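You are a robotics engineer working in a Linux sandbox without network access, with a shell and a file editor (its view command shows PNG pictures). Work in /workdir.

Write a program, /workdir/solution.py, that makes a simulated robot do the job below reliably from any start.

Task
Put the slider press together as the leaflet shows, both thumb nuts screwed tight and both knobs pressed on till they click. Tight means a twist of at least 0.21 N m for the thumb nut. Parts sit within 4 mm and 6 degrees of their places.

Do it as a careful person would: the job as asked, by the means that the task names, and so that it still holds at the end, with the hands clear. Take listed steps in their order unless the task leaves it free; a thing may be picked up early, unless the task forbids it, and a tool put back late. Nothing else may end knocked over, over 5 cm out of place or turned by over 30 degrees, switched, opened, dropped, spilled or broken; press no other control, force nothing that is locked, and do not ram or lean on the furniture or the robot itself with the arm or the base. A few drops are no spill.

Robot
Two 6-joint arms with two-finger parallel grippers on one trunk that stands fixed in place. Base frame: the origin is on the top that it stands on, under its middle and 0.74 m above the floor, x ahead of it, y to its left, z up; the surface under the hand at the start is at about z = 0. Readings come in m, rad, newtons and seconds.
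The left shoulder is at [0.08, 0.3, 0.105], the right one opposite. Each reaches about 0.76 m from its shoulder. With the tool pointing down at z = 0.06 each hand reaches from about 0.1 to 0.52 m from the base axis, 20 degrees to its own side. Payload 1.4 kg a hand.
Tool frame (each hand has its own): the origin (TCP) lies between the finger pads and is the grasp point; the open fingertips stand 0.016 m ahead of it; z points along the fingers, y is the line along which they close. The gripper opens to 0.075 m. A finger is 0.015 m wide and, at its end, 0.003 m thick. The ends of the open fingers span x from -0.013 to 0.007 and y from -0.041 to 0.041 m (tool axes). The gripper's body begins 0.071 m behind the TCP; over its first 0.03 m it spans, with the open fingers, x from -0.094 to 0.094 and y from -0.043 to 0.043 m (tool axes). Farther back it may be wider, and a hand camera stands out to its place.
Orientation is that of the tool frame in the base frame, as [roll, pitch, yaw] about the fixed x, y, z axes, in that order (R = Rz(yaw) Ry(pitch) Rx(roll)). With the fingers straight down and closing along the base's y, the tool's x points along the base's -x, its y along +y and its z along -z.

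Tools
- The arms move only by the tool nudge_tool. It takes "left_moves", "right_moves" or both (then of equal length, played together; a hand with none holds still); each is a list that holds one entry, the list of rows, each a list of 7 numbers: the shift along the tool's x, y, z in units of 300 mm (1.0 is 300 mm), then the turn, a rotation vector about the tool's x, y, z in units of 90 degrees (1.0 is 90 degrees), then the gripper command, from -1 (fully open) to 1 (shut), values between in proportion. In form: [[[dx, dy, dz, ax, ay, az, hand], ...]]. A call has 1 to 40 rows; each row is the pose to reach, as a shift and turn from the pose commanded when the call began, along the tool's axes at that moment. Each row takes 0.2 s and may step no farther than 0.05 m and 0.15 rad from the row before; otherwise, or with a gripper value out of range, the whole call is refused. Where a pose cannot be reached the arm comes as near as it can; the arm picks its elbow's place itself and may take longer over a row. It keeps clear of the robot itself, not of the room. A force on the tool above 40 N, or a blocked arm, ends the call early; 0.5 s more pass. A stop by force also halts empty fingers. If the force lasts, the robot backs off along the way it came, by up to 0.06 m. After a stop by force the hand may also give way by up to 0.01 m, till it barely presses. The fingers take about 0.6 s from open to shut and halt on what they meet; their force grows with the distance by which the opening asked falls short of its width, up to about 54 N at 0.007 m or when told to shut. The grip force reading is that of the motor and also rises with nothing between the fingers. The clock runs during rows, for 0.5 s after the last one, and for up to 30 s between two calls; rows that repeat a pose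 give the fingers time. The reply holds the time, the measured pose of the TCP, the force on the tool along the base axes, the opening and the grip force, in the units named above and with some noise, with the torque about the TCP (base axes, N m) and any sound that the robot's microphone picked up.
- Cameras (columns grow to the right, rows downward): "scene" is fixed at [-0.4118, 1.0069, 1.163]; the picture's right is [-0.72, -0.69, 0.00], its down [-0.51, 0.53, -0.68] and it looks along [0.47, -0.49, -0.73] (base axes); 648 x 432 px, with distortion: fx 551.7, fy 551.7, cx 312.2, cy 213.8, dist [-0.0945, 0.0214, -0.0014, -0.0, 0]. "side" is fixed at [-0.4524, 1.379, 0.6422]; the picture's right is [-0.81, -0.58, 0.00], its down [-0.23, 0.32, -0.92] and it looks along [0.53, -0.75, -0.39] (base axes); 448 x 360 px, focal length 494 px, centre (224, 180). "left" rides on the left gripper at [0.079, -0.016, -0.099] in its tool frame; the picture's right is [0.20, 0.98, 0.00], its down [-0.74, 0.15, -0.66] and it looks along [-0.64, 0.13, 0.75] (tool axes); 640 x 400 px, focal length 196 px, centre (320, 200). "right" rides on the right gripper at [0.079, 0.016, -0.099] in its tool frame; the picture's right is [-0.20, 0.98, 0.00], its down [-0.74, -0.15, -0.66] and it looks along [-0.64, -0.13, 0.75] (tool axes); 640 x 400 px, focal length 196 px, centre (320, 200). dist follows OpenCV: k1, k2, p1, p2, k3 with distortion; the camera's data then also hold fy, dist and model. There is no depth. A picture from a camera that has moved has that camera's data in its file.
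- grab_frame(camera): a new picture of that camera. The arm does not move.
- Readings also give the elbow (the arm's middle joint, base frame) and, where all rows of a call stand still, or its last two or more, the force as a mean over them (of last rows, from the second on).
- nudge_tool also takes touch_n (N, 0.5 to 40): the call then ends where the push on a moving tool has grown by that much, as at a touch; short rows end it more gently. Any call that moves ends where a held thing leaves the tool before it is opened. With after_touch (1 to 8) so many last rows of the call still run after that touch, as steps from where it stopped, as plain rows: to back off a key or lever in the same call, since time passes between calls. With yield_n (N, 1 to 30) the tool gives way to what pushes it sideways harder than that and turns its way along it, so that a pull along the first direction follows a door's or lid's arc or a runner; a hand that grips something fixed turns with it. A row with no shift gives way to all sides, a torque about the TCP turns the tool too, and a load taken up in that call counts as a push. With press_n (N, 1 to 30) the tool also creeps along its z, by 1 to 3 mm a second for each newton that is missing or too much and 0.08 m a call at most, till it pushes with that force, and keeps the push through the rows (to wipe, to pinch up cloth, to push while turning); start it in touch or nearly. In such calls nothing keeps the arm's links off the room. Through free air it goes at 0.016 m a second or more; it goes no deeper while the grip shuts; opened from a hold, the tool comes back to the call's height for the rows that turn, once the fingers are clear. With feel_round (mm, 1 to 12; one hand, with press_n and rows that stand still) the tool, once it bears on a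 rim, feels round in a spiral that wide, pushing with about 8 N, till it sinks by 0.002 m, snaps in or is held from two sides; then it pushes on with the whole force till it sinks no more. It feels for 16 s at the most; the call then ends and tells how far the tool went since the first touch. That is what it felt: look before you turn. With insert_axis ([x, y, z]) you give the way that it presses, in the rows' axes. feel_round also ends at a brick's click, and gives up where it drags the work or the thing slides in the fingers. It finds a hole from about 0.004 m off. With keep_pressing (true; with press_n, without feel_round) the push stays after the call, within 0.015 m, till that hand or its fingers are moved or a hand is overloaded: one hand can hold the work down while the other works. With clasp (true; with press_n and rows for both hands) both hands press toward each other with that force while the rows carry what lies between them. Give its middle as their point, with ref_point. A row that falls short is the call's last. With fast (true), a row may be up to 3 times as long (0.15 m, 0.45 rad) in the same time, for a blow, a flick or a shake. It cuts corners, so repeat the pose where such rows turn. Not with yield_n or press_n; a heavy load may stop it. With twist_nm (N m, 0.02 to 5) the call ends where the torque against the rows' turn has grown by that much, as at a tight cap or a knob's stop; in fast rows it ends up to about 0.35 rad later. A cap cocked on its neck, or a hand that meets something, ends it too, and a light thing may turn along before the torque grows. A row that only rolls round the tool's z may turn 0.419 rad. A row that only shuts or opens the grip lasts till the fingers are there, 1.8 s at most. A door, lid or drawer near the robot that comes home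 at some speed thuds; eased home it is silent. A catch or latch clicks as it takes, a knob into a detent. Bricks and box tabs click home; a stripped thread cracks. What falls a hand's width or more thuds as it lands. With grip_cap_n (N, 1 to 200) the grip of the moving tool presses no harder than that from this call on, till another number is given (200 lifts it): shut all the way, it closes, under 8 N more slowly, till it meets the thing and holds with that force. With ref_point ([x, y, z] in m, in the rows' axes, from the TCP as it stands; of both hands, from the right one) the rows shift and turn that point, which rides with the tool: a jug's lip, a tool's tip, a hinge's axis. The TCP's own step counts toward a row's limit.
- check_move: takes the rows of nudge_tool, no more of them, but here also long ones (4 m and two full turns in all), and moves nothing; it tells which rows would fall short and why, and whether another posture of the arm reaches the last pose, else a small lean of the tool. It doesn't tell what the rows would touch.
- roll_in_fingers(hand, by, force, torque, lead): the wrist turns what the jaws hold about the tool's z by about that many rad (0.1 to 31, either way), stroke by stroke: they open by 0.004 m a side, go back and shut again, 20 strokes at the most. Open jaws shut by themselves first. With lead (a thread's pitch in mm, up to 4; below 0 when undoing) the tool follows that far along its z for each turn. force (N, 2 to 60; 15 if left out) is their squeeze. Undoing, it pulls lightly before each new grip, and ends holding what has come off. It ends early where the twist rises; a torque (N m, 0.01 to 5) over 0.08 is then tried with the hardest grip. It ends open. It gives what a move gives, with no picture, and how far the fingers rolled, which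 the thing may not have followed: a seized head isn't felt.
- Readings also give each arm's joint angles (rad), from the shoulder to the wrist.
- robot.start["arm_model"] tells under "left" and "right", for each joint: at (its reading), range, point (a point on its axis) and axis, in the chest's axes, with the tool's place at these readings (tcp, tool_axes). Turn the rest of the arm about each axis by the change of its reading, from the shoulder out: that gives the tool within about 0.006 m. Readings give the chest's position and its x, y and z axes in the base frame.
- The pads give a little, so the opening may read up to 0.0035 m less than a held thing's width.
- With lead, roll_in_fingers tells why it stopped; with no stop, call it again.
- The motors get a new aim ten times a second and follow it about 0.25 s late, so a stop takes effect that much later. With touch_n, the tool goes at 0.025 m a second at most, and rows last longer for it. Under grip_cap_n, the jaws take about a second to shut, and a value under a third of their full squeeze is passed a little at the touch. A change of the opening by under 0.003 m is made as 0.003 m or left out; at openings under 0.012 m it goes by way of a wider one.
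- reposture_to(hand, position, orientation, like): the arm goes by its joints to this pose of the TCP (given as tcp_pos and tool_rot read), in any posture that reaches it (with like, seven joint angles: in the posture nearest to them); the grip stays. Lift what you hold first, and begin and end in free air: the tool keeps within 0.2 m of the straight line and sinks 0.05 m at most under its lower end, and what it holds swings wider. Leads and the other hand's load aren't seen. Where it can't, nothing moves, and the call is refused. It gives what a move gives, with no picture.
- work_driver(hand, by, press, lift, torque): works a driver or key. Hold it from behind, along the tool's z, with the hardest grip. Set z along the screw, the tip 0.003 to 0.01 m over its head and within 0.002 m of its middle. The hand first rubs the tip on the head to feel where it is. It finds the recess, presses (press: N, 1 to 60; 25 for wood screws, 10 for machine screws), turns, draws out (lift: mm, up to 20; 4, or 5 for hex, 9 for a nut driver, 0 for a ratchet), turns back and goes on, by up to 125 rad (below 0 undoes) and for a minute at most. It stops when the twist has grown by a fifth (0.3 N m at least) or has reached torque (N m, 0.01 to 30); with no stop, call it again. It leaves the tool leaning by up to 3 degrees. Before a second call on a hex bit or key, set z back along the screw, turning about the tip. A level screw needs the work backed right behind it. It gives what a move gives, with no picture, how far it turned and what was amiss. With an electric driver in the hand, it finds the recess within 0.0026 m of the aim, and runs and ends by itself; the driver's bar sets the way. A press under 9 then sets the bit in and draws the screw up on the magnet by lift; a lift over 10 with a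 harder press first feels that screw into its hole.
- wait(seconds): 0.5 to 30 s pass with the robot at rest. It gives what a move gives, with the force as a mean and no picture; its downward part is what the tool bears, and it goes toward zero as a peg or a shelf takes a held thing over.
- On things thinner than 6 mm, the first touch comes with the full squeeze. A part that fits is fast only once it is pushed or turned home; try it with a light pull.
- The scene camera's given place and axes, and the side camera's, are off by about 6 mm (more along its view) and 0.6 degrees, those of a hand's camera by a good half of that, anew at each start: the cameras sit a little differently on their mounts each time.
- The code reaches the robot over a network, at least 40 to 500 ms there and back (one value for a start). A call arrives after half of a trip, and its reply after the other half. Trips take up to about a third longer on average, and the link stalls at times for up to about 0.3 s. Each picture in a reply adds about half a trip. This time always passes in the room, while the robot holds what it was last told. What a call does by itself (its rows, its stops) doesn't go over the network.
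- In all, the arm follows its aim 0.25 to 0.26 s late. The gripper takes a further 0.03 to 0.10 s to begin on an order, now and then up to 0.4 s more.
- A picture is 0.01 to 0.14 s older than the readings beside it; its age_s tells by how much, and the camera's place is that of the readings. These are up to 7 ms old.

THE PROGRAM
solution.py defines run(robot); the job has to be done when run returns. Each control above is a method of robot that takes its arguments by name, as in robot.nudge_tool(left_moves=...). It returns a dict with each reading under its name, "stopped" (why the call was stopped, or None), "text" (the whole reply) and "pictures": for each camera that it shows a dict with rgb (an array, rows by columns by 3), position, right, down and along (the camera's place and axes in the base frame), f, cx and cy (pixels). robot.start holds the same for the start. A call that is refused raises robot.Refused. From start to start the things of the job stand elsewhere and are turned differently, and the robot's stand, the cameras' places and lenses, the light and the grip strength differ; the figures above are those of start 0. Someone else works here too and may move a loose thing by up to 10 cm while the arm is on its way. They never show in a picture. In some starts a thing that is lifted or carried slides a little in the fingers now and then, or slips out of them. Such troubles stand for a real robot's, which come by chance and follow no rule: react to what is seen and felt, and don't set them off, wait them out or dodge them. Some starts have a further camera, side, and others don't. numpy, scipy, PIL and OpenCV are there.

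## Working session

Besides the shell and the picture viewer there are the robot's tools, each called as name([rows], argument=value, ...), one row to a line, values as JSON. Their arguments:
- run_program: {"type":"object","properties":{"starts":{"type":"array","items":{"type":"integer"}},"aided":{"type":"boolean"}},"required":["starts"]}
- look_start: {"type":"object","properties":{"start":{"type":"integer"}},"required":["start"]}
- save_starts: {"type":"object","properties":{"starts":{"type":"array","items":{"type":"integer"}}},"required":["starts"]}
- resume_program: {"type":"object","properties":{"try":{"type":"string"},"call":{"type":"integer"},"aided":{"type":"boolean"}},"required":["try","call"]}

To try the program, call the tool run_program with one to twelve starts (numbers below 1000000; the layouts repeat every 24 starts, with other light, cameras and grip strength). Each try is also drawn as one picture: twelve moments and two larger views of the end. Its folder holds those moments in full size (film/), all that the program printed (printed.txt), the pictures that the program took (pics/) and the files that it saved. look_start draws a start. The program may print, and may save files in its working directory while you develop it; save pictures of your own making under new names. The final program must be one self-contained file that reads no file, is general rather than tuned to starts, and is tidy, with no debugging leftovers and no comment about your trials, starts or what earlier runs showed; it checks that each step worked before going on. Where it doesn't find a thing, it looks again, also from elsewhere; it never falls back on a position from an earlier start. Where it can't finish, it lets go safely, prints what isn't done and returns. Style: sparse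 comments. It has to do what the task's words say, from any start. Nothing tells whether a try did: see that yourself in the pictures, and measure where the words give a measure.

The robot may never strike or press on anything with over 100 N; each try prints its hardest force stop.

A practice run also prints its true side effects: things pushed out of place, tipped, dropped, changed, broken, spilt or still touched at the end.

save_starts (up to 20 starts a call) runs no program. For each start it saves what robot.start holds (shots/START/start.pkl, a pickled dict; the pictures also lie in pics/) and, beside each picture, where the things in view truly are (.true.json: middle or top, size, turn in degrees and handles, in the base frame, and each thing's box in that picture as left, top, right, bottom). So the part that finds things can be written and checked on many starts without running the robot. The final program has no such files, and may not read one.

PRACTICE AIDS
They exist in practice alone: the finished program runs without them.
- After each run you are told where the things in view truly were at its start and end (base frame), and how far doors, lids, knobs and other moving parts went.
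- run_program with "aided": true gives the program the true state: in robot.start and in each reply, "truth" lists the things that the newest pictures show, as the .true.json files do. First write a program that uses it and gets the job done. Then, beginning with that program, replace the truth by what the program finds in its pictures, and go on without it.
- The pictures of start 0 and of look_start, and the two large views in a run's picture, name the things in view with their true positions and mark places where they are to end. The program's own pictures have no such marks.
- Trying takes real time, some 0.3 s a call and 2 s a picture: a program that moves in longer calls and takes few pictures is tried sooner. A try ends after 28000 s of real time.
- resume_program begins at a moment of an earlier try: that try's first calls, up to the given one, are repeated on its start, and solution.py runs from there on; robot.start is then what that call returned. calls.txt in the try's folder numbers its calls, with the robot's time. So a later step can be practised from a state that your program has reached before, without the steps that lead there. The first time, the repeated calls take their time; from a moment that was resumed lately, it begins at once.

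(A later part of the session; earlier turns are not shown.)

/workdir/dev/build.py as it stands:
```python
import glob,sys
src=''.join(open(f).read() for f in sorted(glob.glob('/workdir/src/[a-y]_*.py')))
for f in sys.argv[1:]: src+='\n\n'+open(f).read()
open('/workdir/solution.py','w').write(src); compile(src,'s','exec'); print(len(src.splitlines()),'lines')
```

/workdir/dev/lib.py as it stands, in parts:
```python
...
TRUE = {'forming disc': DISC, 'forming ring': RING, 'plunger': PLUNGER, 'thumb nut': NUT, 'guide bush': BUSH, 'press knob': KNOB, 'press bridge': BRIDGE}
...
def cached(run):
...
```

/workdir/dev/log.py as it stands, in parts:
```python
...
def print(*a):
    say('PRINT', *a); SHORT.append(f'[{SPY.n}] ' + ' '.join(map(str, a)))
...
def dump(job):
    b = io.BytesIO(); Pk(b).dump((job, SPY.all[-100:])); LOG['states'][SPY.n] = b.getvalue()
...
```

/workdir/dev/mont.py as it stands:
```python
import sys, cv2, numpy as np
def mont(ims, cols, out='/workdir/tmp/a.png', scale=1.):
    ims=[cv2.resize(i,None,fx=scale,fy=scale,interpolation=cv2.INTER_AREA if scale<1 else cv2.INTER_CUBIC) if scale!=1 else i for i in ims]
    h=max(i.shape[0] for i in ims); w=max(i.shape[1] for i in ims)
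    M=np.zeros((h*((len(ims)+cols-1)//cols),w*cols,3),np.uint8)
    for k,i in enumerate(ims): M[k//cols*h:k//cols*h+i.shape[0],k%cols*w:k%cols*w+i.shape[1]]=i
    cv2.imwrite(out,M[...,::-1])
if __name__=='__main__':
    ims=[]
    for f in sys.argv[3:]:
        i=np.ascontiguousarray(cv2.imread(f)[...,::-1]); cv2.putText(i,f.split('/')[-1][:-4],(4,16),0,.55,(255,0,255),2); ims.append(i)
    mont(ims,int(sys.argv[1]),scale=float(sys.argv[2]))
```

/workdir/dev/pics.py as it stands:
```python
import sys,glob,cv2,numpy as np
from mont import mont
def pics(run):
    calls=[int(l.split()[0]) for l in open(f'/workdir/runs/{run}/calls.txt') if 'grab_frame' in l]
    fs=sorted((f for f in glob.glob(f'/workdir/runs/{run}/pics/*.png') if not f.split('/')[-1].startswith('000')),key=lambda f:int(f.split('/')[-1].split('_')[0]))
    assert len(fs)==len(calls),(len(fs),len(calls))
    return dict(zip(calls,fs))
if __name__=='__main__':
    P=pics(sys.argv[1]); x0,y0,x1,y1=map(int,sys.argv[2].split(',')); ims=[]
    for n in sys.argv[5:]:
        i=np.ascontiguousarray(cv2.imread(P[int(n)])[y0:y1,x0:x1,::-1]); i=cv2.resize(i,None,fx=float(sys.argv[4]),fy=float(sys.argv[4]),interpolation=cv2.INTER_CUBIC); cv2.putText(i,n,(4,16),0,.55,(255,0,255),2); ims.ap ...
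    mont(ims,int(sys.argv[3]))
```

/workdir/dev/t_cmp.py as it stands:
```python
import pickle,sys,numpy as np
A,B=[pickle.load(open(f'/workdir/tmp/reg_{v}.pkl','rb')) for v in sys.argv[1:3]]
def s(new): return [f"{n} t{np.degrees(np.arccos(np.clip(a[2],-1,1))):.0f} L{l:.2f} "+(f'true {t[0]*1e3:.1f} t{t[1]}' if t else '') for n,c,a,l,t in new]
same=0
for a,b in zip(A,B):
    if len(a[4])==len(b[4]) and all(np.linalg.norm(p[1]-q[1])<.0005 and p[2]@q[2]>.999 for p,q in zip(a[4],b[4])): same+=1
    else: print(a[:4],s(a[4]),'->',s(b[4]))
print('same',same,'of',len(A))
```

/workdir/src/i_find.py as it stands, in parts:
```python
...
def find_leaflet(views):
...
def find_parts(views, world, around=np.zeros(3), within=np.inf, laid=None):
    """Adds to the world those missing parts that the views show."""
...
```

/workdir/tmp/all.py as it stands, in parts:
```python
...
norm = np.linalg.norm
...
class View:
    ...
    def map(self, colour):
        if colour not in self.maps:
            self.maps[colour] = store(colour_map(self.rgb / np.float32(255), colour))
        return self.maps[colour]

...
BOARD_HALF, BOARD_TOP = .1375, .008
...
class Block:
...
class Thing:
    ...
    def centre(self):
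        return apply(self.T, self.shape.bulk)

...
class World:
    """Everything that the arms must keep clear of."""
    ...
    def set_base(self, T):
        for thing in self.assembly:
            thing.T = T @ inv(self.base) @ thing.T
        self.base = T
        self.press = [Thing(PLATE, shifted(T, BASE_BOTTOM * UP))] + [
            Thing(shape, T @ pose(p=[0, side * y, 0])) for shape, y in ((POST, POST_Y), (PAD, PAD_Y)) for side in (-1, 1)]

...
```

```bash
cd /workdir/dev; cat > t_reg2.py <<'E'
from lib import *
def one(run):
    arms,marks,views,tr=cached(run); W=World(); W.arms=arms; W.set_base(marks[0].T)
    W.boards=[Thing(Block('board',m.half,BOARD_TOP),m.T) for m in marks[1:]]
    L=find_leaflet(views); W.leaflet=[L] if L else []
    t0=time.process_time(); find_parts(views,W); new=[]
    for p in sorted(W.parts,key=lambda p:(p.shape.name,round(p.centre[1],2))):
        t=min([t for t in tr if TRUE.get(t['name']) is p.shape],key=lambda t:norm(t['c']-p.middle))
        new.append((p.shape.name,p.centre,p.axis,p.likeness,(norm(t['c']-p.middle),t['tilt'])))
    return (run,0,'survey','',new,time.process_time()-t0)
if __name__=='__main__':
    import multiprocessing as mp
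    cv2.setNumThreads(1)
    runs=[f[len('/workdir/tmp/sv_'):-4] for f in sorted(glob.glob('/workdir/tmp/sv_*.pkl'))]
    with mp.Pool(2) as P: out=P.map(one,runs,1)
    pickle.dump(out,open(f'/workdir/tmp/reg_{sys.argv[1]}.pkl','wb')); print(len(out),'surveys, cpu mean %.1f'%np.mean([o[5] for o in out]),'parts',sum(len(o[4]) for o in out))
E
OMP_NUM_THREADS=1 python3 t_reg2.py s2; cp ../src/i_find.py ../tmp/i_find_v2.py; cp ../tmp/src_final2/i_find.py ../src/i_find.py; OMP_NUM_THREADS=1 python3 t_reg2.py s0; cp ../tmp/i_find_v2.py ../src/i_find.py; python3 t_cmp.py s0 s2 | cut -c1-1200
```

```text
25 surveys, cpu mean 43.4 parts 325
Still running in the background as job /tmp/bash_jobs.1000/0076a3213c35 (pid 4753).
```

```bash
J=/tmp/bash_jobs.1000/0076a3213c35; ls $J; cat $J/rc 2>/dev/null; cat $J/stdout; tail -3 $J/stderr; ps aux | grep t_reg2 | grep -v grep | wc -l; cd /workdir; cmp src/i_find.py tmp/i_find_v2.py && echo "src has new version"
```

```text
pid
stderr
stdout
waiter
25 surveys, cpu mean 43.4 parts 325
3
src/i_find.py tmp/i_find_v2.py differ: byte 7817, line 160
```

```bash
J=/tmp/bash_jobs.1000/0076a3213c35; cat $J/stdout; tail -3 $J/stderr; cd /workdir; cmp src/i_find.py tmp/i_find_v2.py && echo "src has new version"; python3 dev/build.py; diff tmp/solution_final2.py solution.py; python3 -m pyflakes solution.py 2>/dev/null | head; grep -nE "truth|open\(|pickle|print\(" solution.py; df -h /workdir | tail -1
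```

```text
25 surveys, cpu mean 43.4 parts 325
25 surveys, cpu mean 39.6 parts 325
('021_start65', 0, 'survey', '') ['bridge t3 L1.03 true 0.5 t3', 'bush t0 L1.15 true 0.4 t0', 'bush t0 L1.21 true 0.8 t0', 'disc t15 L1.23 true 1.0 t16', 'disc t0 L1.25 true 0.6 t0', 'knob t75 L0.84 true 2.6 t74', 'knob t0 L0.99 true 1.2 t0', 'plunger t0 L1.09 true 0.6 t0', 'plunger t0 L1.09 true 0.6 t0', 'ring t0 L1.10 true 0.3 t0', 'ring t0 L0.93 true 1.1 t0', 'thumb nut t0 L1.09 true 1.2 t0', 'thumb nut t35 L0.71 true 1.6 t44'] -> ['bridge t3 L1.03 true 0.5 t3', 'bush t0 L1.15 true 0.4 t0', 'bush t0 L1.21 true 0.8 t0', 'disc t15 L1.23 true 1.0 t16', 'disc t0 L1.25 true 0.6 t0', 'knob t75 L0.84 true 2.6 t74', 'knob t0 L0.99 true 1.2 t0', 'plunger t0 L1.09 true 0.6 t0', 'plunger t0 L1.09 true 0.6 t0', 'ring t0 L1.10 true 0.3 t0', 'ring t0 L0.93 true 1.1 t0', 'thumb nut t0 L1.09 true 1.2 t0', 'thumb nut t35 L0.71 true 1.0 t44']
same 24 of 25
src has new version
2212 lines
1326,1327c1326,1330
< def identify(spot, shapes, views, world, freedom):
<     """For each shape that may lie near the spot: its likeliest pose, with its likeness."""
---
> def identify(spot, shapes, views, world, freedom, laid=None):
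>     """For each shape that may lie near the spot: its likeliest pose, with its likeness.
> 
>     A pose like that of the part which has just been laid down is favoured.
>     """
1336a1340,1342
>     def favour(part):
>         return .12 * (laid is not None and part.shape is laid.shape and part.axis @ laid.axis > .9)
> 
1347c1353,1354
<             trials.append((score.max(), Thing(shape, poses[score.argmax()])))
---
>             part = Thing(shape, poses[score.argmax()])
>             trials.append((score.max() + favour(part) / 2, part))
1350c1357
<             if score > max(.1, .6 * trials[0][0]) and len(chosen) < 5 and all(part.axis @ c.axis < .93 for c in chosen):
---
>             if score > max(.1, .6 * trials[0][0]) and all(part.axis @ other.axis < .93 for other in chosen):
1352c1359,1360
<         for part in chosen:
---
>         ranks = {}
>         for part in chosen[:9 if shape is NUT else 5]:
1357c1365,1366
<             edges = 1.9 * match(shape, part.T[None])[0] + .5 * agreement(part, views, world.things)
---
>             share = agreement(part, views, world.things)
>             edges = 1.9 * match(shape, part.T[None])[0] + .5 * share + favour(part)
1360c1369,1371
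<                 found[shape] = max(found.get(shape, part), part, key=lambda part: part.likeness)
---
>                 ranks[part] = part.likeness + share * (shape is NUT)
>         if ranks:
>             found[shape] = max(ranks, key=ranks.get)
1402c1413
< def find_parts(views, world, around=np.zeros(3), within=np.inf):
---
> def find_parts(views, world, around=np.zeros(3), within=np.inf, laid=None):
1412c1423
<                 found += identify(spot, dict.fromkeys(wanted), views, world, freedom)
---
>                 found += identify(spot, dict.fromkeys(wanted), views, world, freedom, laid)
1414c1425
<             others = identify(part.centre, [part.shape], views, world, max(freedom, 2))
---
>             others = identify(part.centre, [part.shape], views, world, max(freedom, 2), laid)
1727c1738
<     def inspect(self, part):
---
>     def inspect(self, part, laid=None):
1738,1739c1749,1750
<             world.parts += [found for found in identify(spot, [part.shape], views, world, 2) if found.likeness > .85]
<         find_parts(views, world, spot, .2)
---
>             world.parts += [found for found in identify(spot, [part.shape], views, world, 2, laid) if found.likeness > .85]
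>         find_parts(views, world, spot, .2, laid)
2003c2014
<             self.inspect(part)
---
>             self.inspect(part, laid=part)
1881:                print(f'{seat.name}: {trouble}')
2200:                print(trouble)
2210:            print(f'Stopped: {trouble}.')
2212:    print('Not done: ' + ', '.join(undone) + '.' if undone else 'The press is together.')
/dev/vda        252G  6.0G   76G   8% /
```

run_program(starts=[229])

```text
start 229: the program ran to its end; ended at 1576 s after 766 calls; force stops 0; side effects: none; picture: runs/040_start229/film.png
truly, at the start (base frame, m): press bridge middle [0.456, 0.595, 0.014], turned -94.0 degrees; forming disc middle [0.339, 0.641, 0.014], turned 70.0 degrees; forming ring middle [0.33, 0.801, 0.021], turned -102.0 degrees; plunger middle [0.233, -0.114, 0.061], turned 107.0 degrees; guide bush middle [0.394, 0.551, 0.019], turned 140.0 degrees; forming disc middle [0.479, 0.353, 0.006], turned 64.0 degrees; forming ring middle [0.245, 0.625, 0.029], turned -109.0 degrees; plunger middle [0.419, -0.167, 0.061], turned 102.0 degrees; guide bush middle [0.4, 0.724, 0.019], turned 73.0 degrees; thumb nut middle [0.175, 0.159, 0.008], turned 150.0 degrees; press knob middle [0.496, 0.001, 0.025], turned -56.0 degrees; thumb nut middle [0.481, 0.107, 0.011], turned 160.0 degrees; press knob middle [0.351, -0.153, 0.025], turned 112.0 degrees; press base middle [0.358, 0.3, 0.065], turned -90.0 degrees; leaflet middle [0.666, 0.294, 0.133], turned -89.0 degrees; blue board middle [0.356, -0.036, 0.004], turned -91.0 degrees
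truly, at the end (base frame, m): press bridge middle [0.358, 0.299, 0.109], turned 90.0 degrees; forming disc middle [0.358, 0.342, 0.031], turned 98.0 degrees; forming ring middle [0.358, 0.342, 0.04], turned -125.0 degrees; plunger middle [0.358, 0.257, 0.09], turned 165.0 degrees; guide bush middle [0.358, 0.257, 0.115], turned 94.0 degrees; forming disc middle [0.358, 0.257, 0.031], turned 5.0 degrees; forming ring middle [0.358, 0.258, 0.04], turned -172.0 degrees; plunger middle [0.358, 0.341, 0.09], turned 159.0 degrees; guide bush middle [0.358, 0.341, 0.114], turned 41.0 degrees; thumb nut middle [0.358, 0.193, 0.122], turned 137.0 degrees; press knob middle [0.358, 0.257, 0.146], turned -30.0 degrees; thumb nut middle [0.358, 0.407, 0.122], turned 70.0 degrees; press knob middle [0.358, 0.341, 0.146], turned -178.0 degrees; blue board middle [0.351, 0.602, 0.004], turned -94.0 degrees; ground round panel middle [0.258, -0.87, 0.034], turned -90.0 degrees; panel holder middle [0.258, -0.87, 0.008], turned -90.0 degrees
The press is together.
```

run_program(starts=[232,233,234,235,236,237,238,239,240,241,242,243])

```text
start 232: the program ran to its end; ended at 2025 s after 866 calls; force stops 0; side effects: none; picture: runs/041_start232/film.png
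truly, at the start (base frame, m): press bridge middle [0.501, 0.406, 0.014], turned -173.0 degrees; forming disc middle [0.612, 0.279, 0.006], turned -152.0 degrees; forming ring middle [0.167, -0.038, 0.021], turned -7.0 degrees; plunger middle [0.445, -0.352, 0.061], turned 6.0 degrees; guide bush middle [0.486, 0.128, 0.011], turned -13.0 degrees; forming disc middle [0.246, -0.002, 0.006], turned 0.0 degrees; forming ring middle [0.146, 0.114, 0.021], turned -79.0 degrees; plunger middle [0.264, -0.456, 0.061], turned 5.0 degrees; guide bush middle [0.255, 0.484, 0.011], turned -102.0 degrees; thumb nut middle [0.243, -0.164, 0.008], turned 129.0 degrees; press knob middle [0.613, -0.341, 0.017], turned 67.0 degrees; thumb nut middle [0.146, -0.275, 0.008], turned -36.0 degrees; press knob middle [0.362, -0.206, 0.016], turned -66.0 degrees; blue board middle [0.393, 0.304, 0.004], turned -90.0 degrees; blue board middle [0.388, -0.365, 0.004], turned -90.0 degrees; press base middle [0.358, -0.05, 0.065], turned -90.0 degrees
truly, at the end (base frame, m): press bridge middle [0.359, -0.051, 0.109], turned 90.0 degrees; forming disc middle [0.358, -0.092, 0.031], turned 145.0 degrees; forming ring middle [0.358, -0.008, 0.04], turned 19.0 degrees; plunger middle [0.358, -0.092, 0.09], turned 49.0 degrees; guide bush middle [0.358, -0.008, 0.114], turned -78.0 degrees; forming disc middle [0.358, -0.008, 0.031], turned -87.0 degrees; forming ring middle [0.358, -0.092, 0.04], turned -50.0 degrees; plunger middle [0.358, -0.008, 0.09], turned 90.0 degrees; guide bush middle [0.358, -0.092, 0.114], turned 112.0 degrees; press knob middle [0.358, -0.008, 0.146], turned 108.0 degrees; thumb nut middle [0.358, -0.157, 0.122], turned 111.0 degrees; press knob middle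 [0.358, -0.092, 0.146], turned -128.0 degrees; blue board middle [0.388, -0.365, 0.004], turned -90.0 degrees
The press is together.

start 233: the program ran to its end; ended at 1921 s after 886 calls; force stops 0; side effects: none; picture: runs/041_start233/film.png
truly, at the start (base frame, m): press bridge middle [0.524, 0.286, 0.012], turned 10.0 degrees; forming disc middle [0.446, 0.398, 0.014], turned -11.0 degrees; forming ring middle [0.21, 0.278, 0.029], turned 77.0 degrees; plunger middle [0.343, -0.269, 0.061], turned 163.0 degrees; guide bush middle [0.284, 0.397, 0.019], turned -134.0 degrees; forming disc middle [0.458, 0.162, 0.013], turned -159.0 degrees; forming ring middle [0.181, 0.495, 0.021], turned -63.0 degrees; plunger middle [0.211, -0.421, 0.061], turned -21.0 degrees; guide bush middle [0.196, 0.042, 0.011], turned 168.0 degrees; thumb nut middle [0.362, -0.172, 0.012], turned 45.0 degrees; press knob middle [0.156, -0.036, 0.017], turned 42.0 degrees; thumb nut middle [0.427, -0.32, 0.016], turned -175.0 degrees; press knob middle [0.354, -0.562, 0.016], turned -137.0 degrees; blue board middle [0.343, 0.297, 0.004], turned -87.0 degrees; blue board middle [0.308, -0.33, 0.004], turned -76.0 degrees; press base middle [0.308, 0.0, 0.065], turned -90.0 degrees
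truly, at the end (base frame, m): press bridge middle [0.309, -0.001, 0.109], turned -90.0 degrees; forming disc middle [0.308, -0.042, 0.031], turned -20.0 degrees; forming ring middle [0.308, 0.042, 0.04], turned 11.0 degrees; plunger middle [0.308, 0.042, 0.09], turned -159.0 degrees; guide bush middle [0.308, 0.042, 0.114], turned 161.0 degrees; forming disc middle [0.308, 0.042, 0.031], turned -131.0 degrees; forming ring middle [0.308, -0.043, 0.04], turned -105.0 degrees; plunger middle [0.308, -0.043, 0.09], turned 71.0 degrees; guide bush middle [0.308, -0.043, 0.114], turned 146.0 degrees; thumb nut middle [0.308, 0.107, 0.122], turned -61.0 degrees; press knob middle [0.308, -0.043, 0.146], turned 24.0 degrees; thumb nut middle [0.308, -0.107, 0.122], turned -150.0 degrees; press knob middle [0.308, 0.042, 0.146], turned 144.0 degrees; blue board middle [0.308, -0.33, 0.004], turned -76.0 degrees; blue board middle [0.343, 0.297, 0.004], turned -87.0 degrees
The press is together.

start 234: the program ran to its end; ended at 2054 s after 848 calls; force stops 0; side effects: none; picture: runs/041_start234/film.png
truly, at the start (base frame, m): press bridge middle [0.454, 0.638, 0.013], turned 125.0 degrees; forming disc middle [0.264, 0.465, 0.014], turned -166.0 degrees; forming ring middle [0.15, 0.754, 0.021], turned -142.0 degrees; plunger middle [0.224, -0.073, 0.061], turned 85.0 degrees; guide bush middle [0.187, 0.611, 0.019], turned 26.0 degrees; forming disc middle [0.292, 0.663, 0.014], turned -16.0 degrees; forming ring middle [0.163, 0.482, 0.029], turned -92.0 degrees; plunger middle [0.179, 0.053, 0.061], turned 165.0 degrees; guide bush middle [0.011, 0.553, 0.011], turned -165.0 degrees; thumb nut middle [0.418, 0.16, 0.008], turned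 23.0 degrees; press knob middle [0.426, 0.233, 0.017], turned 90.0 degrees; thumb nut middle [0.318, -0.205, 0.012], turned -156.0 degrees; press knob middle [0.16, -0.088, 0.025], turned 84.0 degrees; leaflet middle [0.568, 0.249, 0.133], turned -90.0 degrees; press base middle [0.258, 0.25, 0.065], turned -90.0 degrees; blue board middle [0.284, -0.055, 0.004], turned -100.0 degrees
truly, at the end (base frame, m): press bridge middle [0.258, 0.25, 0.109], turned 90.0 degrees; forming disc middle [0.258, 0.208, 0.031], turned -180.0 degrees; forming ring middle [0.258, 0.292, 0.04], turned 22.0 degrees; plunger middle [0.257, 0.292, 0.09], turned 148.0 degrees; guide bush middle [0.258, 0.292, 0.114], turned -44.0 degrees; forming disc middle [0.258, 0.292, 0.031], turned -166.0 degrees; forming ring middle [0.258, 0.208, 0.04], turned -129.0 degrees; plunger middle [0.257, 0.208, 0.09], turned -154.0 degrees; guide bush middle [0.257, 0.208, 0.114], turned 72.0 degrees; thumb nut middle [0.258, 0.143, 0.122], turned -24.0 degrees; press knob middle [0.257, 0.292, 0.146], turned 100.0 degrees; thumb nut middle [0.258, 0.357, 0.122], turned -156.0 degrees; press knob middle [0.257, 0.208, 0.146], turned 137.0 degrees; blue board middle [0.298, 0.582, 0.004], turned -89.0 degrees; ground round panel middle [0.158, -0.92, 0.034], turned -90.0 degrees; ground chuck panel middle [0.243, -0.92, 0.034], turned -90.0 degrees
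The press is together.

start 235: the program ran to its end; ended at 1748 s after 797 calls; force stops 0; side effects: none; picture: runs/041_start235/film.png
truly, at the start (base frame, m): press bridge middle [0.468, 0.469, 0.014], turned -85.0 degrees; forming disc middle [0.226, 0.581, 0.014], turned 70.0 degrees; forming ring middle [0.198, 0.162, 0.021], turned 109.0 degrees; plunger middle [0.276, -0.146, 0.061], turned -67.0 degrees; guide bush middle [0.558, 0.398, 0.011], turned 167.0 degrees; forming disc middle [0.39, 0.587, 0.014], turned 174.0 degrees; forming ring middle [0.394, 0.478, 0.029], turned 163.0 degrees; plunger middle [0.344, -0.298, 0.061], turned -134.0 degrees; guide bush middle [0.494, 0.167, 0.011], turned -22.0 degrees; thumb nut middle [0.503, -0.213, 0.016], turned 56.0 degrees; press knob middle [0.188, 0.041, 0.017], turned 15.0 degrees; thumb nut middle [0.447, -0.186, 0.016], turned -36.0 degrees; press knob middle [0.435, -0.295, 0.025], turned 15.0 degrees; blue board middle [0.39, -0.183, 0.004], turned -93.0 degrees; blue board middle [0.363, 0.459, 0.004], turned -85.0 degrees; press base middle [0.358, 0.15, 0.065], turned -90.0 degrees
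truly, at the end (base frame, m): press bridge middle [0.357, 0.15, 0.109], turned 90.0 degrees; forming disc middle [0.357, 0.108, 0.031], turned 22.0 degrees; forming ring middle [0.358, 0.192, 0.04], turned 85.0 degrees; plunger middle [0.357, 0.108, 0.09], turned -34.0 degrees; guide bush middle [0.358, 0.192, 0.114], turned 133.0 degrees; forming disc middle [0.358, 0.192, 0.031], turned -174.0 degrees; forming ring middle [0.357, 0.108, 0.04], turned 156.0 degrees; plunger middle [0.358, 0.192, 0.09], turned -74.0 degrees; guide bush middle [0.357, 0.108, 0.114], turned -4.0 degrees; thumb nut middle [0.358, 0.043, 0.122], turned 81.0 degrees; press knob middle [0.357, 0.108, 0.146], turned 48.0 degrees; thumb nut middle [0.358, 0.257, 0.122], turned -11.0 degrees; press knob middle [0.358, 0.192, 0.146], turned 74.0 degrees; blue board middle [0.363, 0.459, 0.004], turned -85.0 degrees; ground round panel middle [0.258, -1.02, 0.034], turned -90.0 degrees
right ring: a ring is not where it was
The press is together.

start 236: the program ran to its end; ended at 1786 s after 861 calls; force stops 0; side effects: none; picture: runs/041_start236/film.png
truly, at the start (base frame, m): press bridge middle [0.522, 0.459, 0.014], turned -90.0 degrees; forming disc middle [0.321, 0.224, 0.013], turned 94.0 degrees; forming ring middle [0.437, 0.489, 0.029], turned -90.0 degrees; plunger middle [0.186, 0.023, 0.053], turned -158.0 degrees; guide bush middle [0.355, 0.349, 0.019], turned 178.0 degrees; forming disc middle [0.17, 0.117, 0.006], turned -171.0 degrees; forming ring middle [0.223, 0.549, 0.021], turned -153.0 degrees; plunger middle [0.156, -0.336, 0.053], turned -73.0 degrees; guide bush middle [0.606, 0.38, 0.011], turned 87.0 degrees; thumb nut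 middle [0.488, -0.382, 0.013], turned 83.0 degrees; press knob middle [0.375, -0.356, 0.025], turned 93.0 degrees; thumb nut middle [0.17, -0.118, 0.008], turned 65.0 degrees; press knob middle [0.54, -0.23, 0.017], turned -62.0 degrees; blue board middle [0.388, 0.365, 0.004], turned -90.0 degrees; blue board middle [0.321, -0.283, 0.004], turned -74.0 degrees; press base middle [0.358, 0.05, 0.065], turned -90.0 degrees
truly, at the end (base frame, m): press bridge middle [0.357, 0.05, 0.109], turned 90.0 degrees; forming disc middle [0.358, 0.092, 0.031], turned 6.0 degrees; forming ring middle [0.358, 0.092, 0.04], turned -104.0 degrees; plunger middle [0.358, 0.008, 0.09], turned -136.0 degrees; guide bush middle [0.357, 0.008, 0.114], turned 117.0 degrees; forming disc middle [0.358, 0.008, 0.031], turned -126.0 degrees; forming ring middle [0.358, 0.008, 0.04], turned 167.0 degrees; plunger middle [0.357, 0.092, 0.09], turned 19.0 degrees; guide bush middle [0.357, 0.092, 0.114], turned 47.0 degrees; thumb nut middle [0.358, 0.157, 0.122], turned -164.0 degrees; press knob middle [0.358, 0.008, 0.146], turned 153.0 degrees; thumb nut middle [0.358, -0.057, 0.122], turned 23.0 degrees; press knob middle [0.357, 0.092, 0.146], turned -20.0 degrees; blue board middle [0.388, 0.365, 0.004], turned -90.0 degrees
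The press is together.

start 237: the program ran to its end; ended at 1892 s after 824 calls; force stops 0; side effects: none; picture: runs/041_start237/film.png
truly, at the start (base frame, m): press bridge middle [0.483, 0.599, 0.014], turned 97.0 degrees; forming disc middle [0.196, 0.09, 0.006], turned -147.0 degrees; forming ring middle [0.181, 0.441, 0.021], turned 161.0 degrees; plunger middle [0.465, -0.254, 0.061], turned -107.0 degrees; guide bush middle [0.141, 0.18, 0.011], turned -55.0 degrees; forming disc middle [0.326, 0.655, 0.011], turned -8.0 degrees; forming ring middle [0.139, 0.622, 0.021], turned 132.0 degrees; plunger middle [0.302, -0.115, 0.061], turned 28.0 degrees; guide bush middle [0.416, 0.695, 0.011], turned 8.0 degrees; thumb nut middle [0.46, -0.033, 0.016], turned -51.0 degrees; press knob middle [0.475, 0.078, 0.017], turned 137.0 degrees; thumb nut middle [0.237, -0.213, 0.012], turned -49.0 degrees; press knob middle [0.191, -0.096, 0.017], turned 110.0 degrees; blue board middle [0.385, -0.16, 0.004], turned -92.0 degrees; press base middle [0.358, 0.15, 0.065], turned -90.0 degrees; blue board middle [0.361, 0.5, 0.004], turned -91.0 degrees
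truly, at the end (base frame, m): press bridge middle [0.358, 0.15, 0.109], turned -90.0 degrees; forming disc middle [0.358, 0.108, 0.031], turned -65.0 degrees; forming ring middle [0.357, 0.192, 0.04], turned 90.0 degrees; plunger middle [0.357, 0.192, 0.09], turned -58.0 degrees; guide bush middle [0.358, 0.108, 0.114], turned -66.0 degrees; forming disc middle [0.358, 0.192, 0.031], turned -102.0 degrees; forming ring middle [0.357, 0.108, 0.04], turned 77.0 degrees; plunger middle [0.357, 0.108, 0.09], turned 60.0 degrees; guide bush middle [0.357, 0.192, 0.114], turned 25.0 degrees; thumb nut middle [0.358, 0.043, 0.122], turned -86.0 degrees; press knob middle [0.357, 0.192, 0.146], turned -173.0 degrees; thumb nut middle [0.358, 0.257, 0.122], turned 100.0 degrees; press knob middle [0.357, 0.108, 0.146], turned 154.0 degrees; blue board middle [0.361, 0.5, 0.004], turned -91.0 degrees; ground round panel middle [0.258, -1.02, 0.034], turned -90.0 degrees
The press is together.

start 238: the program ran to its end; ended at 1760 s after 816 calls; force stops 0; side effects: none; picture: runs/041_start238/film.png
truly, at the start (base frame, m): press bridge middle [0.381, 0.789, 0.006], turned -162.0 degrees; forming disc middle [0.5, 0.686, 0.014], turned 89.0 degrees; forming ring middle [0.171, 0.571, 0.021], turned -62.0 degrees; plunger middle [0.437, -0.177, 0.058], turned -29.0 degrees; guide bush middle [0.518, 0.624, 0.019], turned -111.0 degrees; forming disc middle [0.386, 0.433, 0.014], turned 2.0 degrees; forming ring middle [0.506, 0.453, 0.029], turned -3.0 degrees; plunger middle [0.126, 0.084, 0.053], turned 68.0 degrees; guide bush middle [0.362, 0.621, 0.019], turned 170.0 degrees; thumb nut middle [0.152, 0.204, 0.008], turned 30.0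 degrees; press knob middle [0.223, 0.25, 0.017], turned 155.0 degrees; thumb nut middle [0.291, -0.219, 0.016], turned 72.0 degrees; press knob middle [0.23, 0.136, 0.017], turned -119.0 degrees; blue board middle [0.388, 0.565, 0.004], turned -90.0 degrees; blue board middle [0.295, -0.107, 0.004], turned -110.0 degrees; press base middle [0.358, 0.25, 0.065], turned -90.0 degrees
truly, at the end (base frame, m): press bridge middle [0.358, 0.249, 0.109], turned 90.0 degrees; forming disc middle [0.359, 0.292, 0.031], turned 29.0 degrees; forming ring middle [0.358, 0.208, 0.04], turned -121.0 degrees; plunger middle [0.358, 0.292, 0.09], turned 109.0 degrees; guide bush middle [0.358, 0.292, 0.114], turned -148.0 degrees; forming disc middle [0.358, 0.208, 0.031], turned 5.0 degrees; forming ring middle [0.358, 0.292, 0.04], turned -150.0 degrees; plunger middle [0.357, 0.208, 0.09], turned 122.0 degrees; guide bush middle [0.357, 0.208, 0.115], turned 98.0 degrees; thumb nut middle [0.358, 0.143, 0.122], turned -9.0 degrees; press knob middle [0.358, 0.292, 0.146], turned 136.0 degrees; thumb nut middle [0.358, 0.357, 0.122], turned 131.0 degrees; press knob middle [0.357, 0.208, 0.146], turned -90.0 degrees; blue board middle [0.386, 0.565, 0.004], turned -89.0 degrees; ground round panel middle [0.258, -0.92, 0.034], turned -90.0 degrees; panel holder middle [0.258, -0.92, 0.008], turned -90.0 degrees
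The press is together.

start 239: the program ran to its end; ended at 1496 s after 760 calls; force stops 0; side effects: none; picture: runs/041_start239/film.png
truly, at the start (base frame, m): press bridge middle [0.497, 0.671, 0.014], turned -109.0 degrees; forming disc middle [0.218, 0.37, 0.006], turned 105.0 degrees; forming ring middle [0.116, 0.482, 0.021], turned 101.0 degrees; plunger middle [0.244, -0.123, 0.061], turned 15.0 degrees; guide bush middle [0.293, 0.518, 0.019], turned -91.0 degrees; forming disc middle [0.219, 0.233, 0.006], turned -78.0 degrees; forming ring middle [0.35, 0.587, 0.029], turned -19.0 degrees; plunger middle [0.237, 0.017, 0.061], turned -162.0 degrees; guide bush middle [0.288, 0.732, 0.011], turned 2.0 degrees; thumb nut middle [0.349, -0.017, 0.016], turned -1.0 degrees; press knob middle [0.329, -0.124, 0.025], turned 137.0 degrees; thumb nut middle [0.207, -0.069, 0.016], turned 103.0 degrees; press knob middle [0.551, -0.076, 0.017], turned 110.0 degrees; press base middle [0.358, 0.25, 0.065], turned -90.0 degrees; leaflet middle [0.616, 0.197, 0.133], turned -88.0 degrees; blue board middle [0.322, -0.068, 0.004], turned -75.0 degrees
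truly, at the end (base frame, m): press bridge middle [0.358, 0.249, 0.109], turned 90.0 degrees; forming disc middle [0.358, 0.208, 0.031], turned 103.0 degrees; forming ring middle [0.358, 0.208, 0.04], turned 49.0 degrees; plunger middle [0.358, 0.292, 0.09], turned 83.0 degrees; guide bush middle [0.358, 0.207, 0.114], turned -146.0 degrees; forming disc middle [0.358, 0.292, 0.031], turned -78.0 degrees; forming ring middle [0.358, 0.292, 0.04], turned -150.0 degrees; plunger middle [0.358, 0.207, 0.09], turned -121.0 degrees; guide bush middle [0.358, 0.292, 0.114], turned -60.0 degrees; thumb nut middle [0.358, 0.143, 0.122], turned -6.0 degrees; press knob middle [0.358, 0.207, 0.146], turned 170.0 degrees; thumb nut middle [0.358, 0.357, 0.122], turned 167.0 degrees; press knob middle [0.358, 0.292, 0.146], turned 152.0 degrees; blue board middle [0.388, 0.565, 0.004], turned -90.0 degrees; ground round panel middle [0.258, -0.92, 0.034], turned -90.0 degrees; panel holder middle [0.258, -0.92, 0.008], turned -90.0 degrees
The press is together.

start 240: the program ran to its end; ended at 1769 s after 829 calls; force stops 0; side effects: none; picture: runs/041_start240/film.png
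truly, at the start (base frame, m): press bridge middle [0.512, 0.677, 0.014], turned 73.0 degrees; forming disc middle [0.241, 0.324, 0.006], turned -114.0 degrees; forming ring middle [0.384, 0.46, 0.029], turned -108.0 degrees; plunger middle [0.178, 0.038, 0.058], turned 89.0 degrees; guide bush middle [0.142, 0.517, 0.011], turned 95.0 degrees; forming disc middle [0.216, 0.155, 0.006], turned -54.0 degrees; forming ring middle [0.285, 0.783, 0.021], turned -30.0 degrees; plunger middle [0.321, 0.01, 0.061], turned 113.0 degrees; guide bush middle [0.289, 0.446, 0.019], turned 27.0 degrees; thumb nut middle [0.286, -0.232, 0.016], turned 91.0 degrees; press knob middle [0.472, 0.321, 0.017], turned 44.0 degrees; thumb nut middle [0.413, -0.235, 0.016], turned 124.0 degrees; press knob middle [0.122, -0.2, 0.017], turned 108.0 degrees; press base middle [0.358, 0.25, 0.065], turned -90.0 degrees; blue board middle [0.313, -0.108, 0.004], turned -86.0 degrees; leaflet middle [0.658, 0.232, 0.133], turned -86.0 degrees
truly, at the end (base frame, m): press bridge middle [0.358, 0.25, 0.109], turned -90.0 degrees; forming disc middle [0.358, 0.208, 0.031], turned -104.0 degrees; forming ring middle [0.358, 0.208, 0.04], turned 171.0 degrees; plunger middle [0.357, 0.292, 0.09], turned 176.0 degrees; guide bush middle [0.358, 0.292, 0.114], turned 23.0 degrees; forming disc middle [0.357, 0.292, 0.031], turned -32.0 degrees; forming ring middle [0.357, 0.292, 0.04], turned -38.0 degrees; plunger middle [0.357, 0.208, 0.09], turned 154.0 degrees; guide bush middle [0.357, 0.208, 0.114], turned -22.0 degrees; thumb nut middle [0.358, 0.143, 0.122], turned 116.0 degrees; press knob middle [0.357, 0.208, 0.146], turned -20.0 degrees; thumb nut middle [0.358, 0.357, 0.122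], turned 172.0 degrees; press knob middle [0.357, 0.292, 0.146], turned 140.0 degrees; blue board middle [0.388, 0.565, 0.004], turned -90.0 degrees; ground round panel middle [0.258, -0.92, 0.034], turned -90.0 degrees; panel holder middle [0.258, -0.92, 0.008], turned -90.0 degrees
right ring: a ring is not where it was
The press is together.

start 241: the program ran to its end; ended at 2165 s after 848 calls; force stops 0; side effects: none; picture: runs/041_start241/film.png
truly, at the start (base frame, m): press bridge middle [0.366, 0.378, 0.014], turned -84.0 degrees; forming disc middle [0.452, 0.172, 0.006], turned -125.0 degrees; forming ring middle [0.176, 0.289, 0.029], turned 123.0 degrees; plunger middle [0.256, -0.227, 0.061], turned -78.0 degrees; guide bush middle [0.156, 0.485, 0.019], turned -61.0 degrees; forming disc middle [0.161, 0.413, 0.014], turned -78.0 degrees; forming ring middle [0.451, 0.387, 0.026], turned 12.0 degrees; plunger middle [0.517, -0.185, 0.057], turned -42.0 degrees; guide bush middle [0.342, 0.624, 0.011], turned -125.0 degrees; thumb nut middle [0.049, -0.136, 0.008], turned -83.0 degrees; press knob middle [0.355, -0.098, 0.025], turned 99.0 degrees; thumb nut middle [0.419, -0.077, 0.016], turned 116.0 degrees; press knob middle [0.255, -0.084, 0.025], turned -19.0 degrees; blue board middle [0.351, -0.207, 0.004], turned -91.0 degrees; blue board middle [0.291, 0.404, 0.004], turned -88.0 degrees; press base middle [0.308, 0.1, 0.065], turned -90.0 degrees
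truly, at the end (base frame, m): press bridge middle [0.308, 0.1, 0.109], turned 90.0 degrees; forming disc middle [0.308, 0.058, 0.031], turned -106.0 degrees; forming ring middle [0.308, 0.058, 0.04], turned 109.0 degrees; plunger middle [0.308, 0.059, 0.09], turned -43.0 degrees; guide bush middle [0.308, 0.059, 0.114], turned -161.0 degrees; forming disc middle [0.308, 0.142, 0.031], turned -179.0 degrees; forming ring middle [0.308, 0.142, 0.04], turned -29.0 degrees; plunger middle [0.307, 0.142, 0.09], turned 20.0 degrees; guide bush middle [0.307, 0.142, 0.114], turned 155.0 degrees; thumb nut middle [0.308, 0.207, 0.122], turned 99.0 degrees; press knob middle [0.307, 0.142, 0.146], turned 114.0 degrees; thumb nut middle [0.308, -0.007, 0.122], turned 122.0 degrees; press knob middle [0.308, 0.059, 0.146], turned 1.0 degrees; blue board middle [0.291, 0.404, 0.004], turned -88.0 degrees
The press is together.

start 242: the program ran to its end; ended at 1719 s after 840 calls; force stops 0; side effects: none; picture: runs/041_start242/film.png
truly, at the start (base frame, m): press bridge middle [0.493, 0.615, 0.014], turned -90.0 degrees; forming disc middle [0.228, 0.226, 0.006], turned -65.0 degrees; forming ring middle [0.174, 0.373, 0.021], turned 81.0 degrees; plunger middle [0.474, 0.085, 0.061], turned -105.0 degrees; guide bush middle [0.368, 0.468, 0.012], turned -164.0 degrees; forming disc middle [0.22, 0.722, 0.006], turned 158.0 degrees; forming ring middle [0.567, 0.619, 0.021], turned 81.0 degrees; plunger middle [0.554, 0.001, 0.057], turned 70.0 degrees; guide bush middle [0.342, 0.609, 0.019], turned 39.0 degrees; thumb nut middle [0.099, 0.064, 0.008], turned -174.0 degrees; press knob middle [0.335, -0.084, 0.025], turned 75.0 degrees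; thumb nut middle [0.41, -0.081, 0.016], turned -145.0 degrees; press knob middle [0.401, 0.147, 0.02], turned -175.0 degrees; blue board middle [0.388, 0.615, 0.004], turned -90.0 degrees; blue board middle [0.388, -0.015, 0.004], turned -90.0 degrees; press base middle [0.358, 0.3, 0.065], turned -90.0 degrees
truly, at the end (base frame, m): press bridge middle [0.358, 0.3, 0.109], turned 90.0 degrees; forming disc middle [0.358, 0.258, 0.031], turned -17.0 degrees; forming ring middle [0.357, 0.258, 0.04], turned 54.0 degrees; plunger middle [0.358, 0.258, 0.09], turned -89.0 degrees; guide bush middle [0.358, 0.342, 0.114], turned -69.0 degrees; forming disc middle [0.359, 0.342, 0.031], turned -32.0 degrees; forming ring middle [0.358, 0.342, 0.04], turned 61.0 degrees; plunger middle [0.358, 0.342, 0.09], turned 100.0 degrees; guide bush middle [0.358, 0.258, 0.115], turned -14.0 degrees; thumb nut middle [0.358, 0.193, 0.122], turned -137.0 degrees; press knob middle [0.358, 0.258, 0.146], turned 121.0 degrees; thumb nut middle [0.358, 0.407, 0.122], turned -96.0 degrees; press knob middle [0.358, 0.342, 0.146], turned 18.0 degrees; ground round panel middle [0.258, -0.87, 0.034], turned -90.0 degrees; panel holder middle [0.258, -0.87, 0.008], turned -90.0 degrees; blue board middle [0.388, 0.615, 0.004], turned -90.0 degrees
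bridge: a bridge is not where it was
The press is together.

start 243: the program ran to its end; ended at 2088 s after 966 calls; force stops 0; side effects: none; picture: runs/041_start243/film.png
truly, at the start (base frame, m): press bridge middle [0.328, 0.487, 0.006], turned 9.0 degrees; forming disc middle [0.506, 0.01, 0.006], turned 50.0 degrees; forming ring middle [0.219, 0.064, 0.021], turned -104.0 degrees; plunger middle [0.453, -0.355, 0.061], turned -4.0 degrees; guide bush middle [0.45, 0.206, 0.019], turned 170.0 degrees; forming disc middle [0.63, 0.307, 0.006], turned 169.0 degrees; forming ring middle [0.266, 0.259, 0.029], turned -68.0 degrees; plunger middle [0.595, -0.39, 0.053], turned 19.0 degrees; guide bush middle [0.469, 0.421, 0.012], turned -171.0 degrees; thumb nut middle [0.182, -0.168, 0.008], turned -52.0 degrees; press knob middle [0.199, -0.382, 0.017], turned 162.0 degrees; thumb nut middle [0.161, -0.029, 0.008], turned -16.0 degrees; press knob middle [0.106, -0.115, 0.017], turned 57.0 degrees; blue board middle [0.388, 0.265, 0.004], turned -90.0 degrees; blue board middle [0.397, -0.369, 0.004], turned -90.0 degrees; press base middle [0.358, -0.05, 0.065], turned -90.0 degrees
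truly, at the end (base frame, m): press bridge middle [0.358, -0.051, 0.109], turned -90.0 degrees; forming disc middle [0.358, -0.008, 0.031], turned 76.0 degrees; forming ring middle [0.358, -0.092, 0.04], turned -124.0 degrees; plunger middle [0.358, -0.009, 0.09], turned 46.0 degrees; guide bush middle [0.358, -0.009, 0.114], turned 143.0 degrees; forming disc middle [0.358, -0.092, 0.031], turned 117.0 degrees; forming ring middle [0.358, -0.009, 0.04], turned -104.0 degrees; plunger middle [0.357, -0.092, 0.09], turned 57.0 degrees; guide bush middle [0.358, -0.093, 0.114], turned 61.0 degrees; thumb nut middle [0.358, -0.157, 0.122], turned -81.0 degrees; press knob middle [0.357, -0.092, 0.146], turned -91.0 degrees; thumb nut middle [0.358, 0.057, 0.122], turned 0.0 degrees; press knob middle [0.358, -0.009, 0.146], turned 46.0 degrees; blue board middle [0.397, -0.369, 0.004], turned -90.0 degrees
The press is together.
```

```bash
cd /workdir; cmp solution.py runs/041_start243/solution.py && echo "solution.py is the tested file"; cp solution.py tmp/solution_final3.py; cd dev; cat > e.py <<'E'
import cv2,numpy as np
from pics import pics
from mont import mont
ims=[]
for n in range(232,244):
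    run=f'041_start{n}'; P=pics(run); k=sorted(P)[-1]
    i=np.ascontiguousarray(cv2.imread(P[k])[:,:,::-1])
    i=cv2.resize(i[10:260,110:530],None,fx=1.15,fy=1.15,interpolation=cv2.INTER_CUBIC)
    cv2.putText(i,f'{n} call {k}',(4,16),0,.55,(255,0,255),2); ims.append(i)
mont(ims,3)
E
python3 e.py; cat ../runs/041_start2*/printed.txt | sort | uniq -c
```

```text
solution.py is the tested file
     12 The press is together.
      1 bridge: a bridge is not where it was
      2 right ring: a ring is not where it was
```

View /workdir/tmp/a.png

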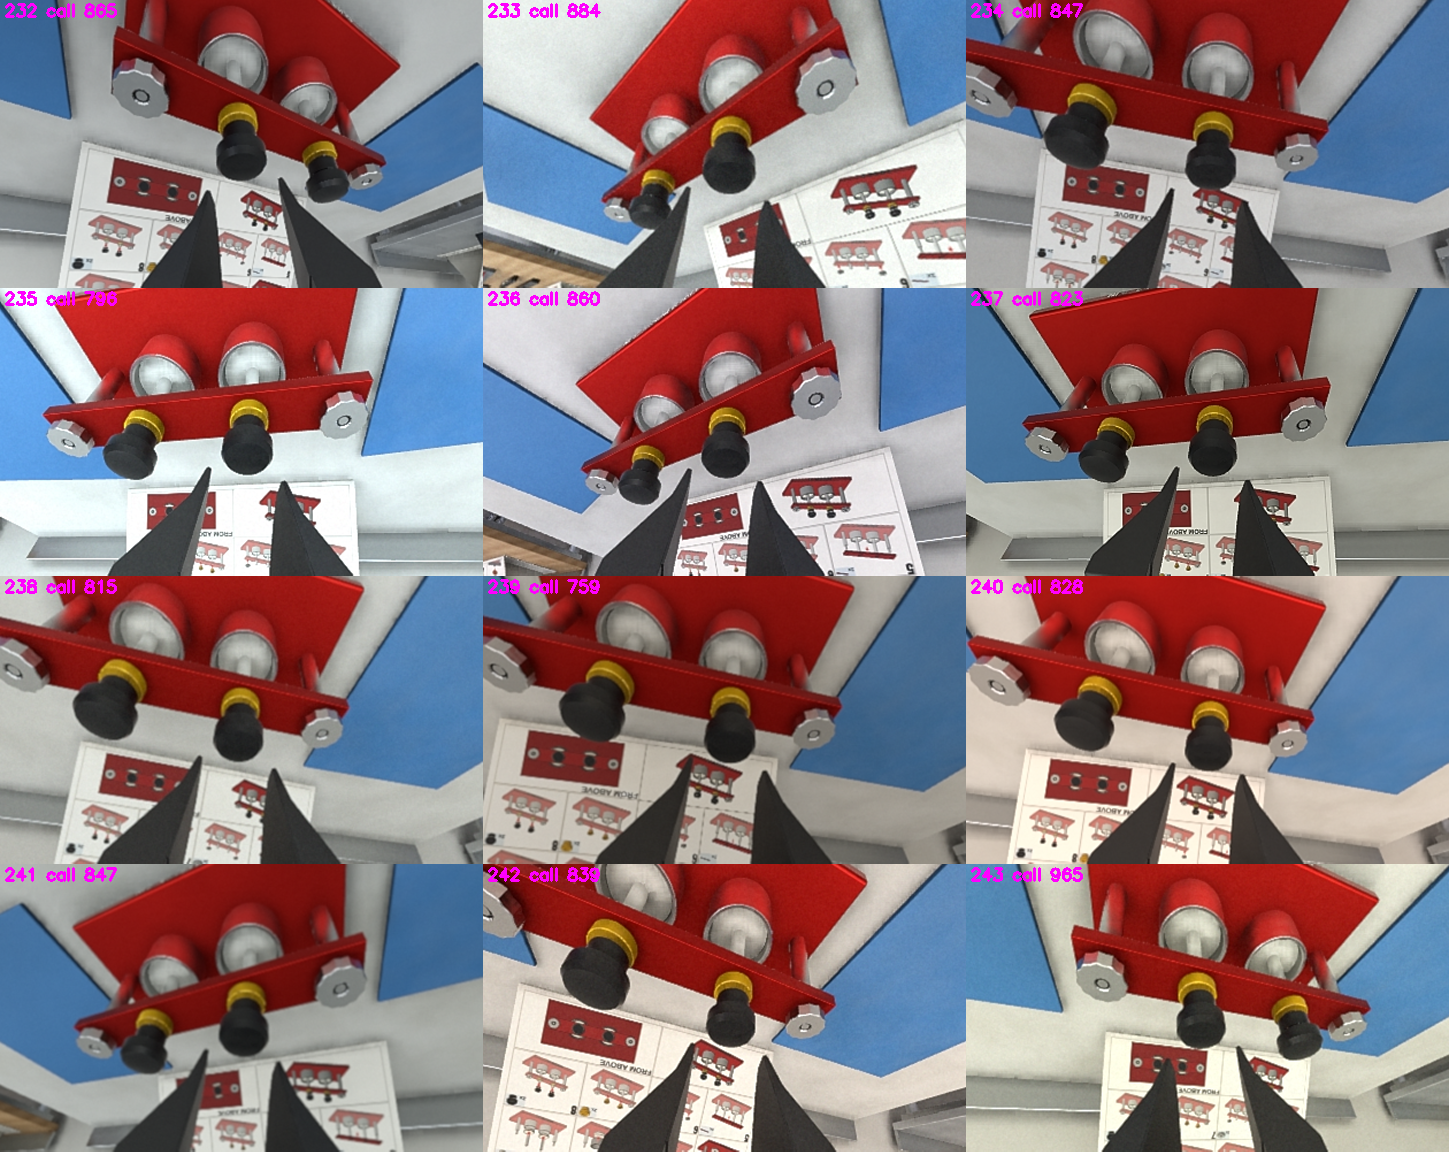

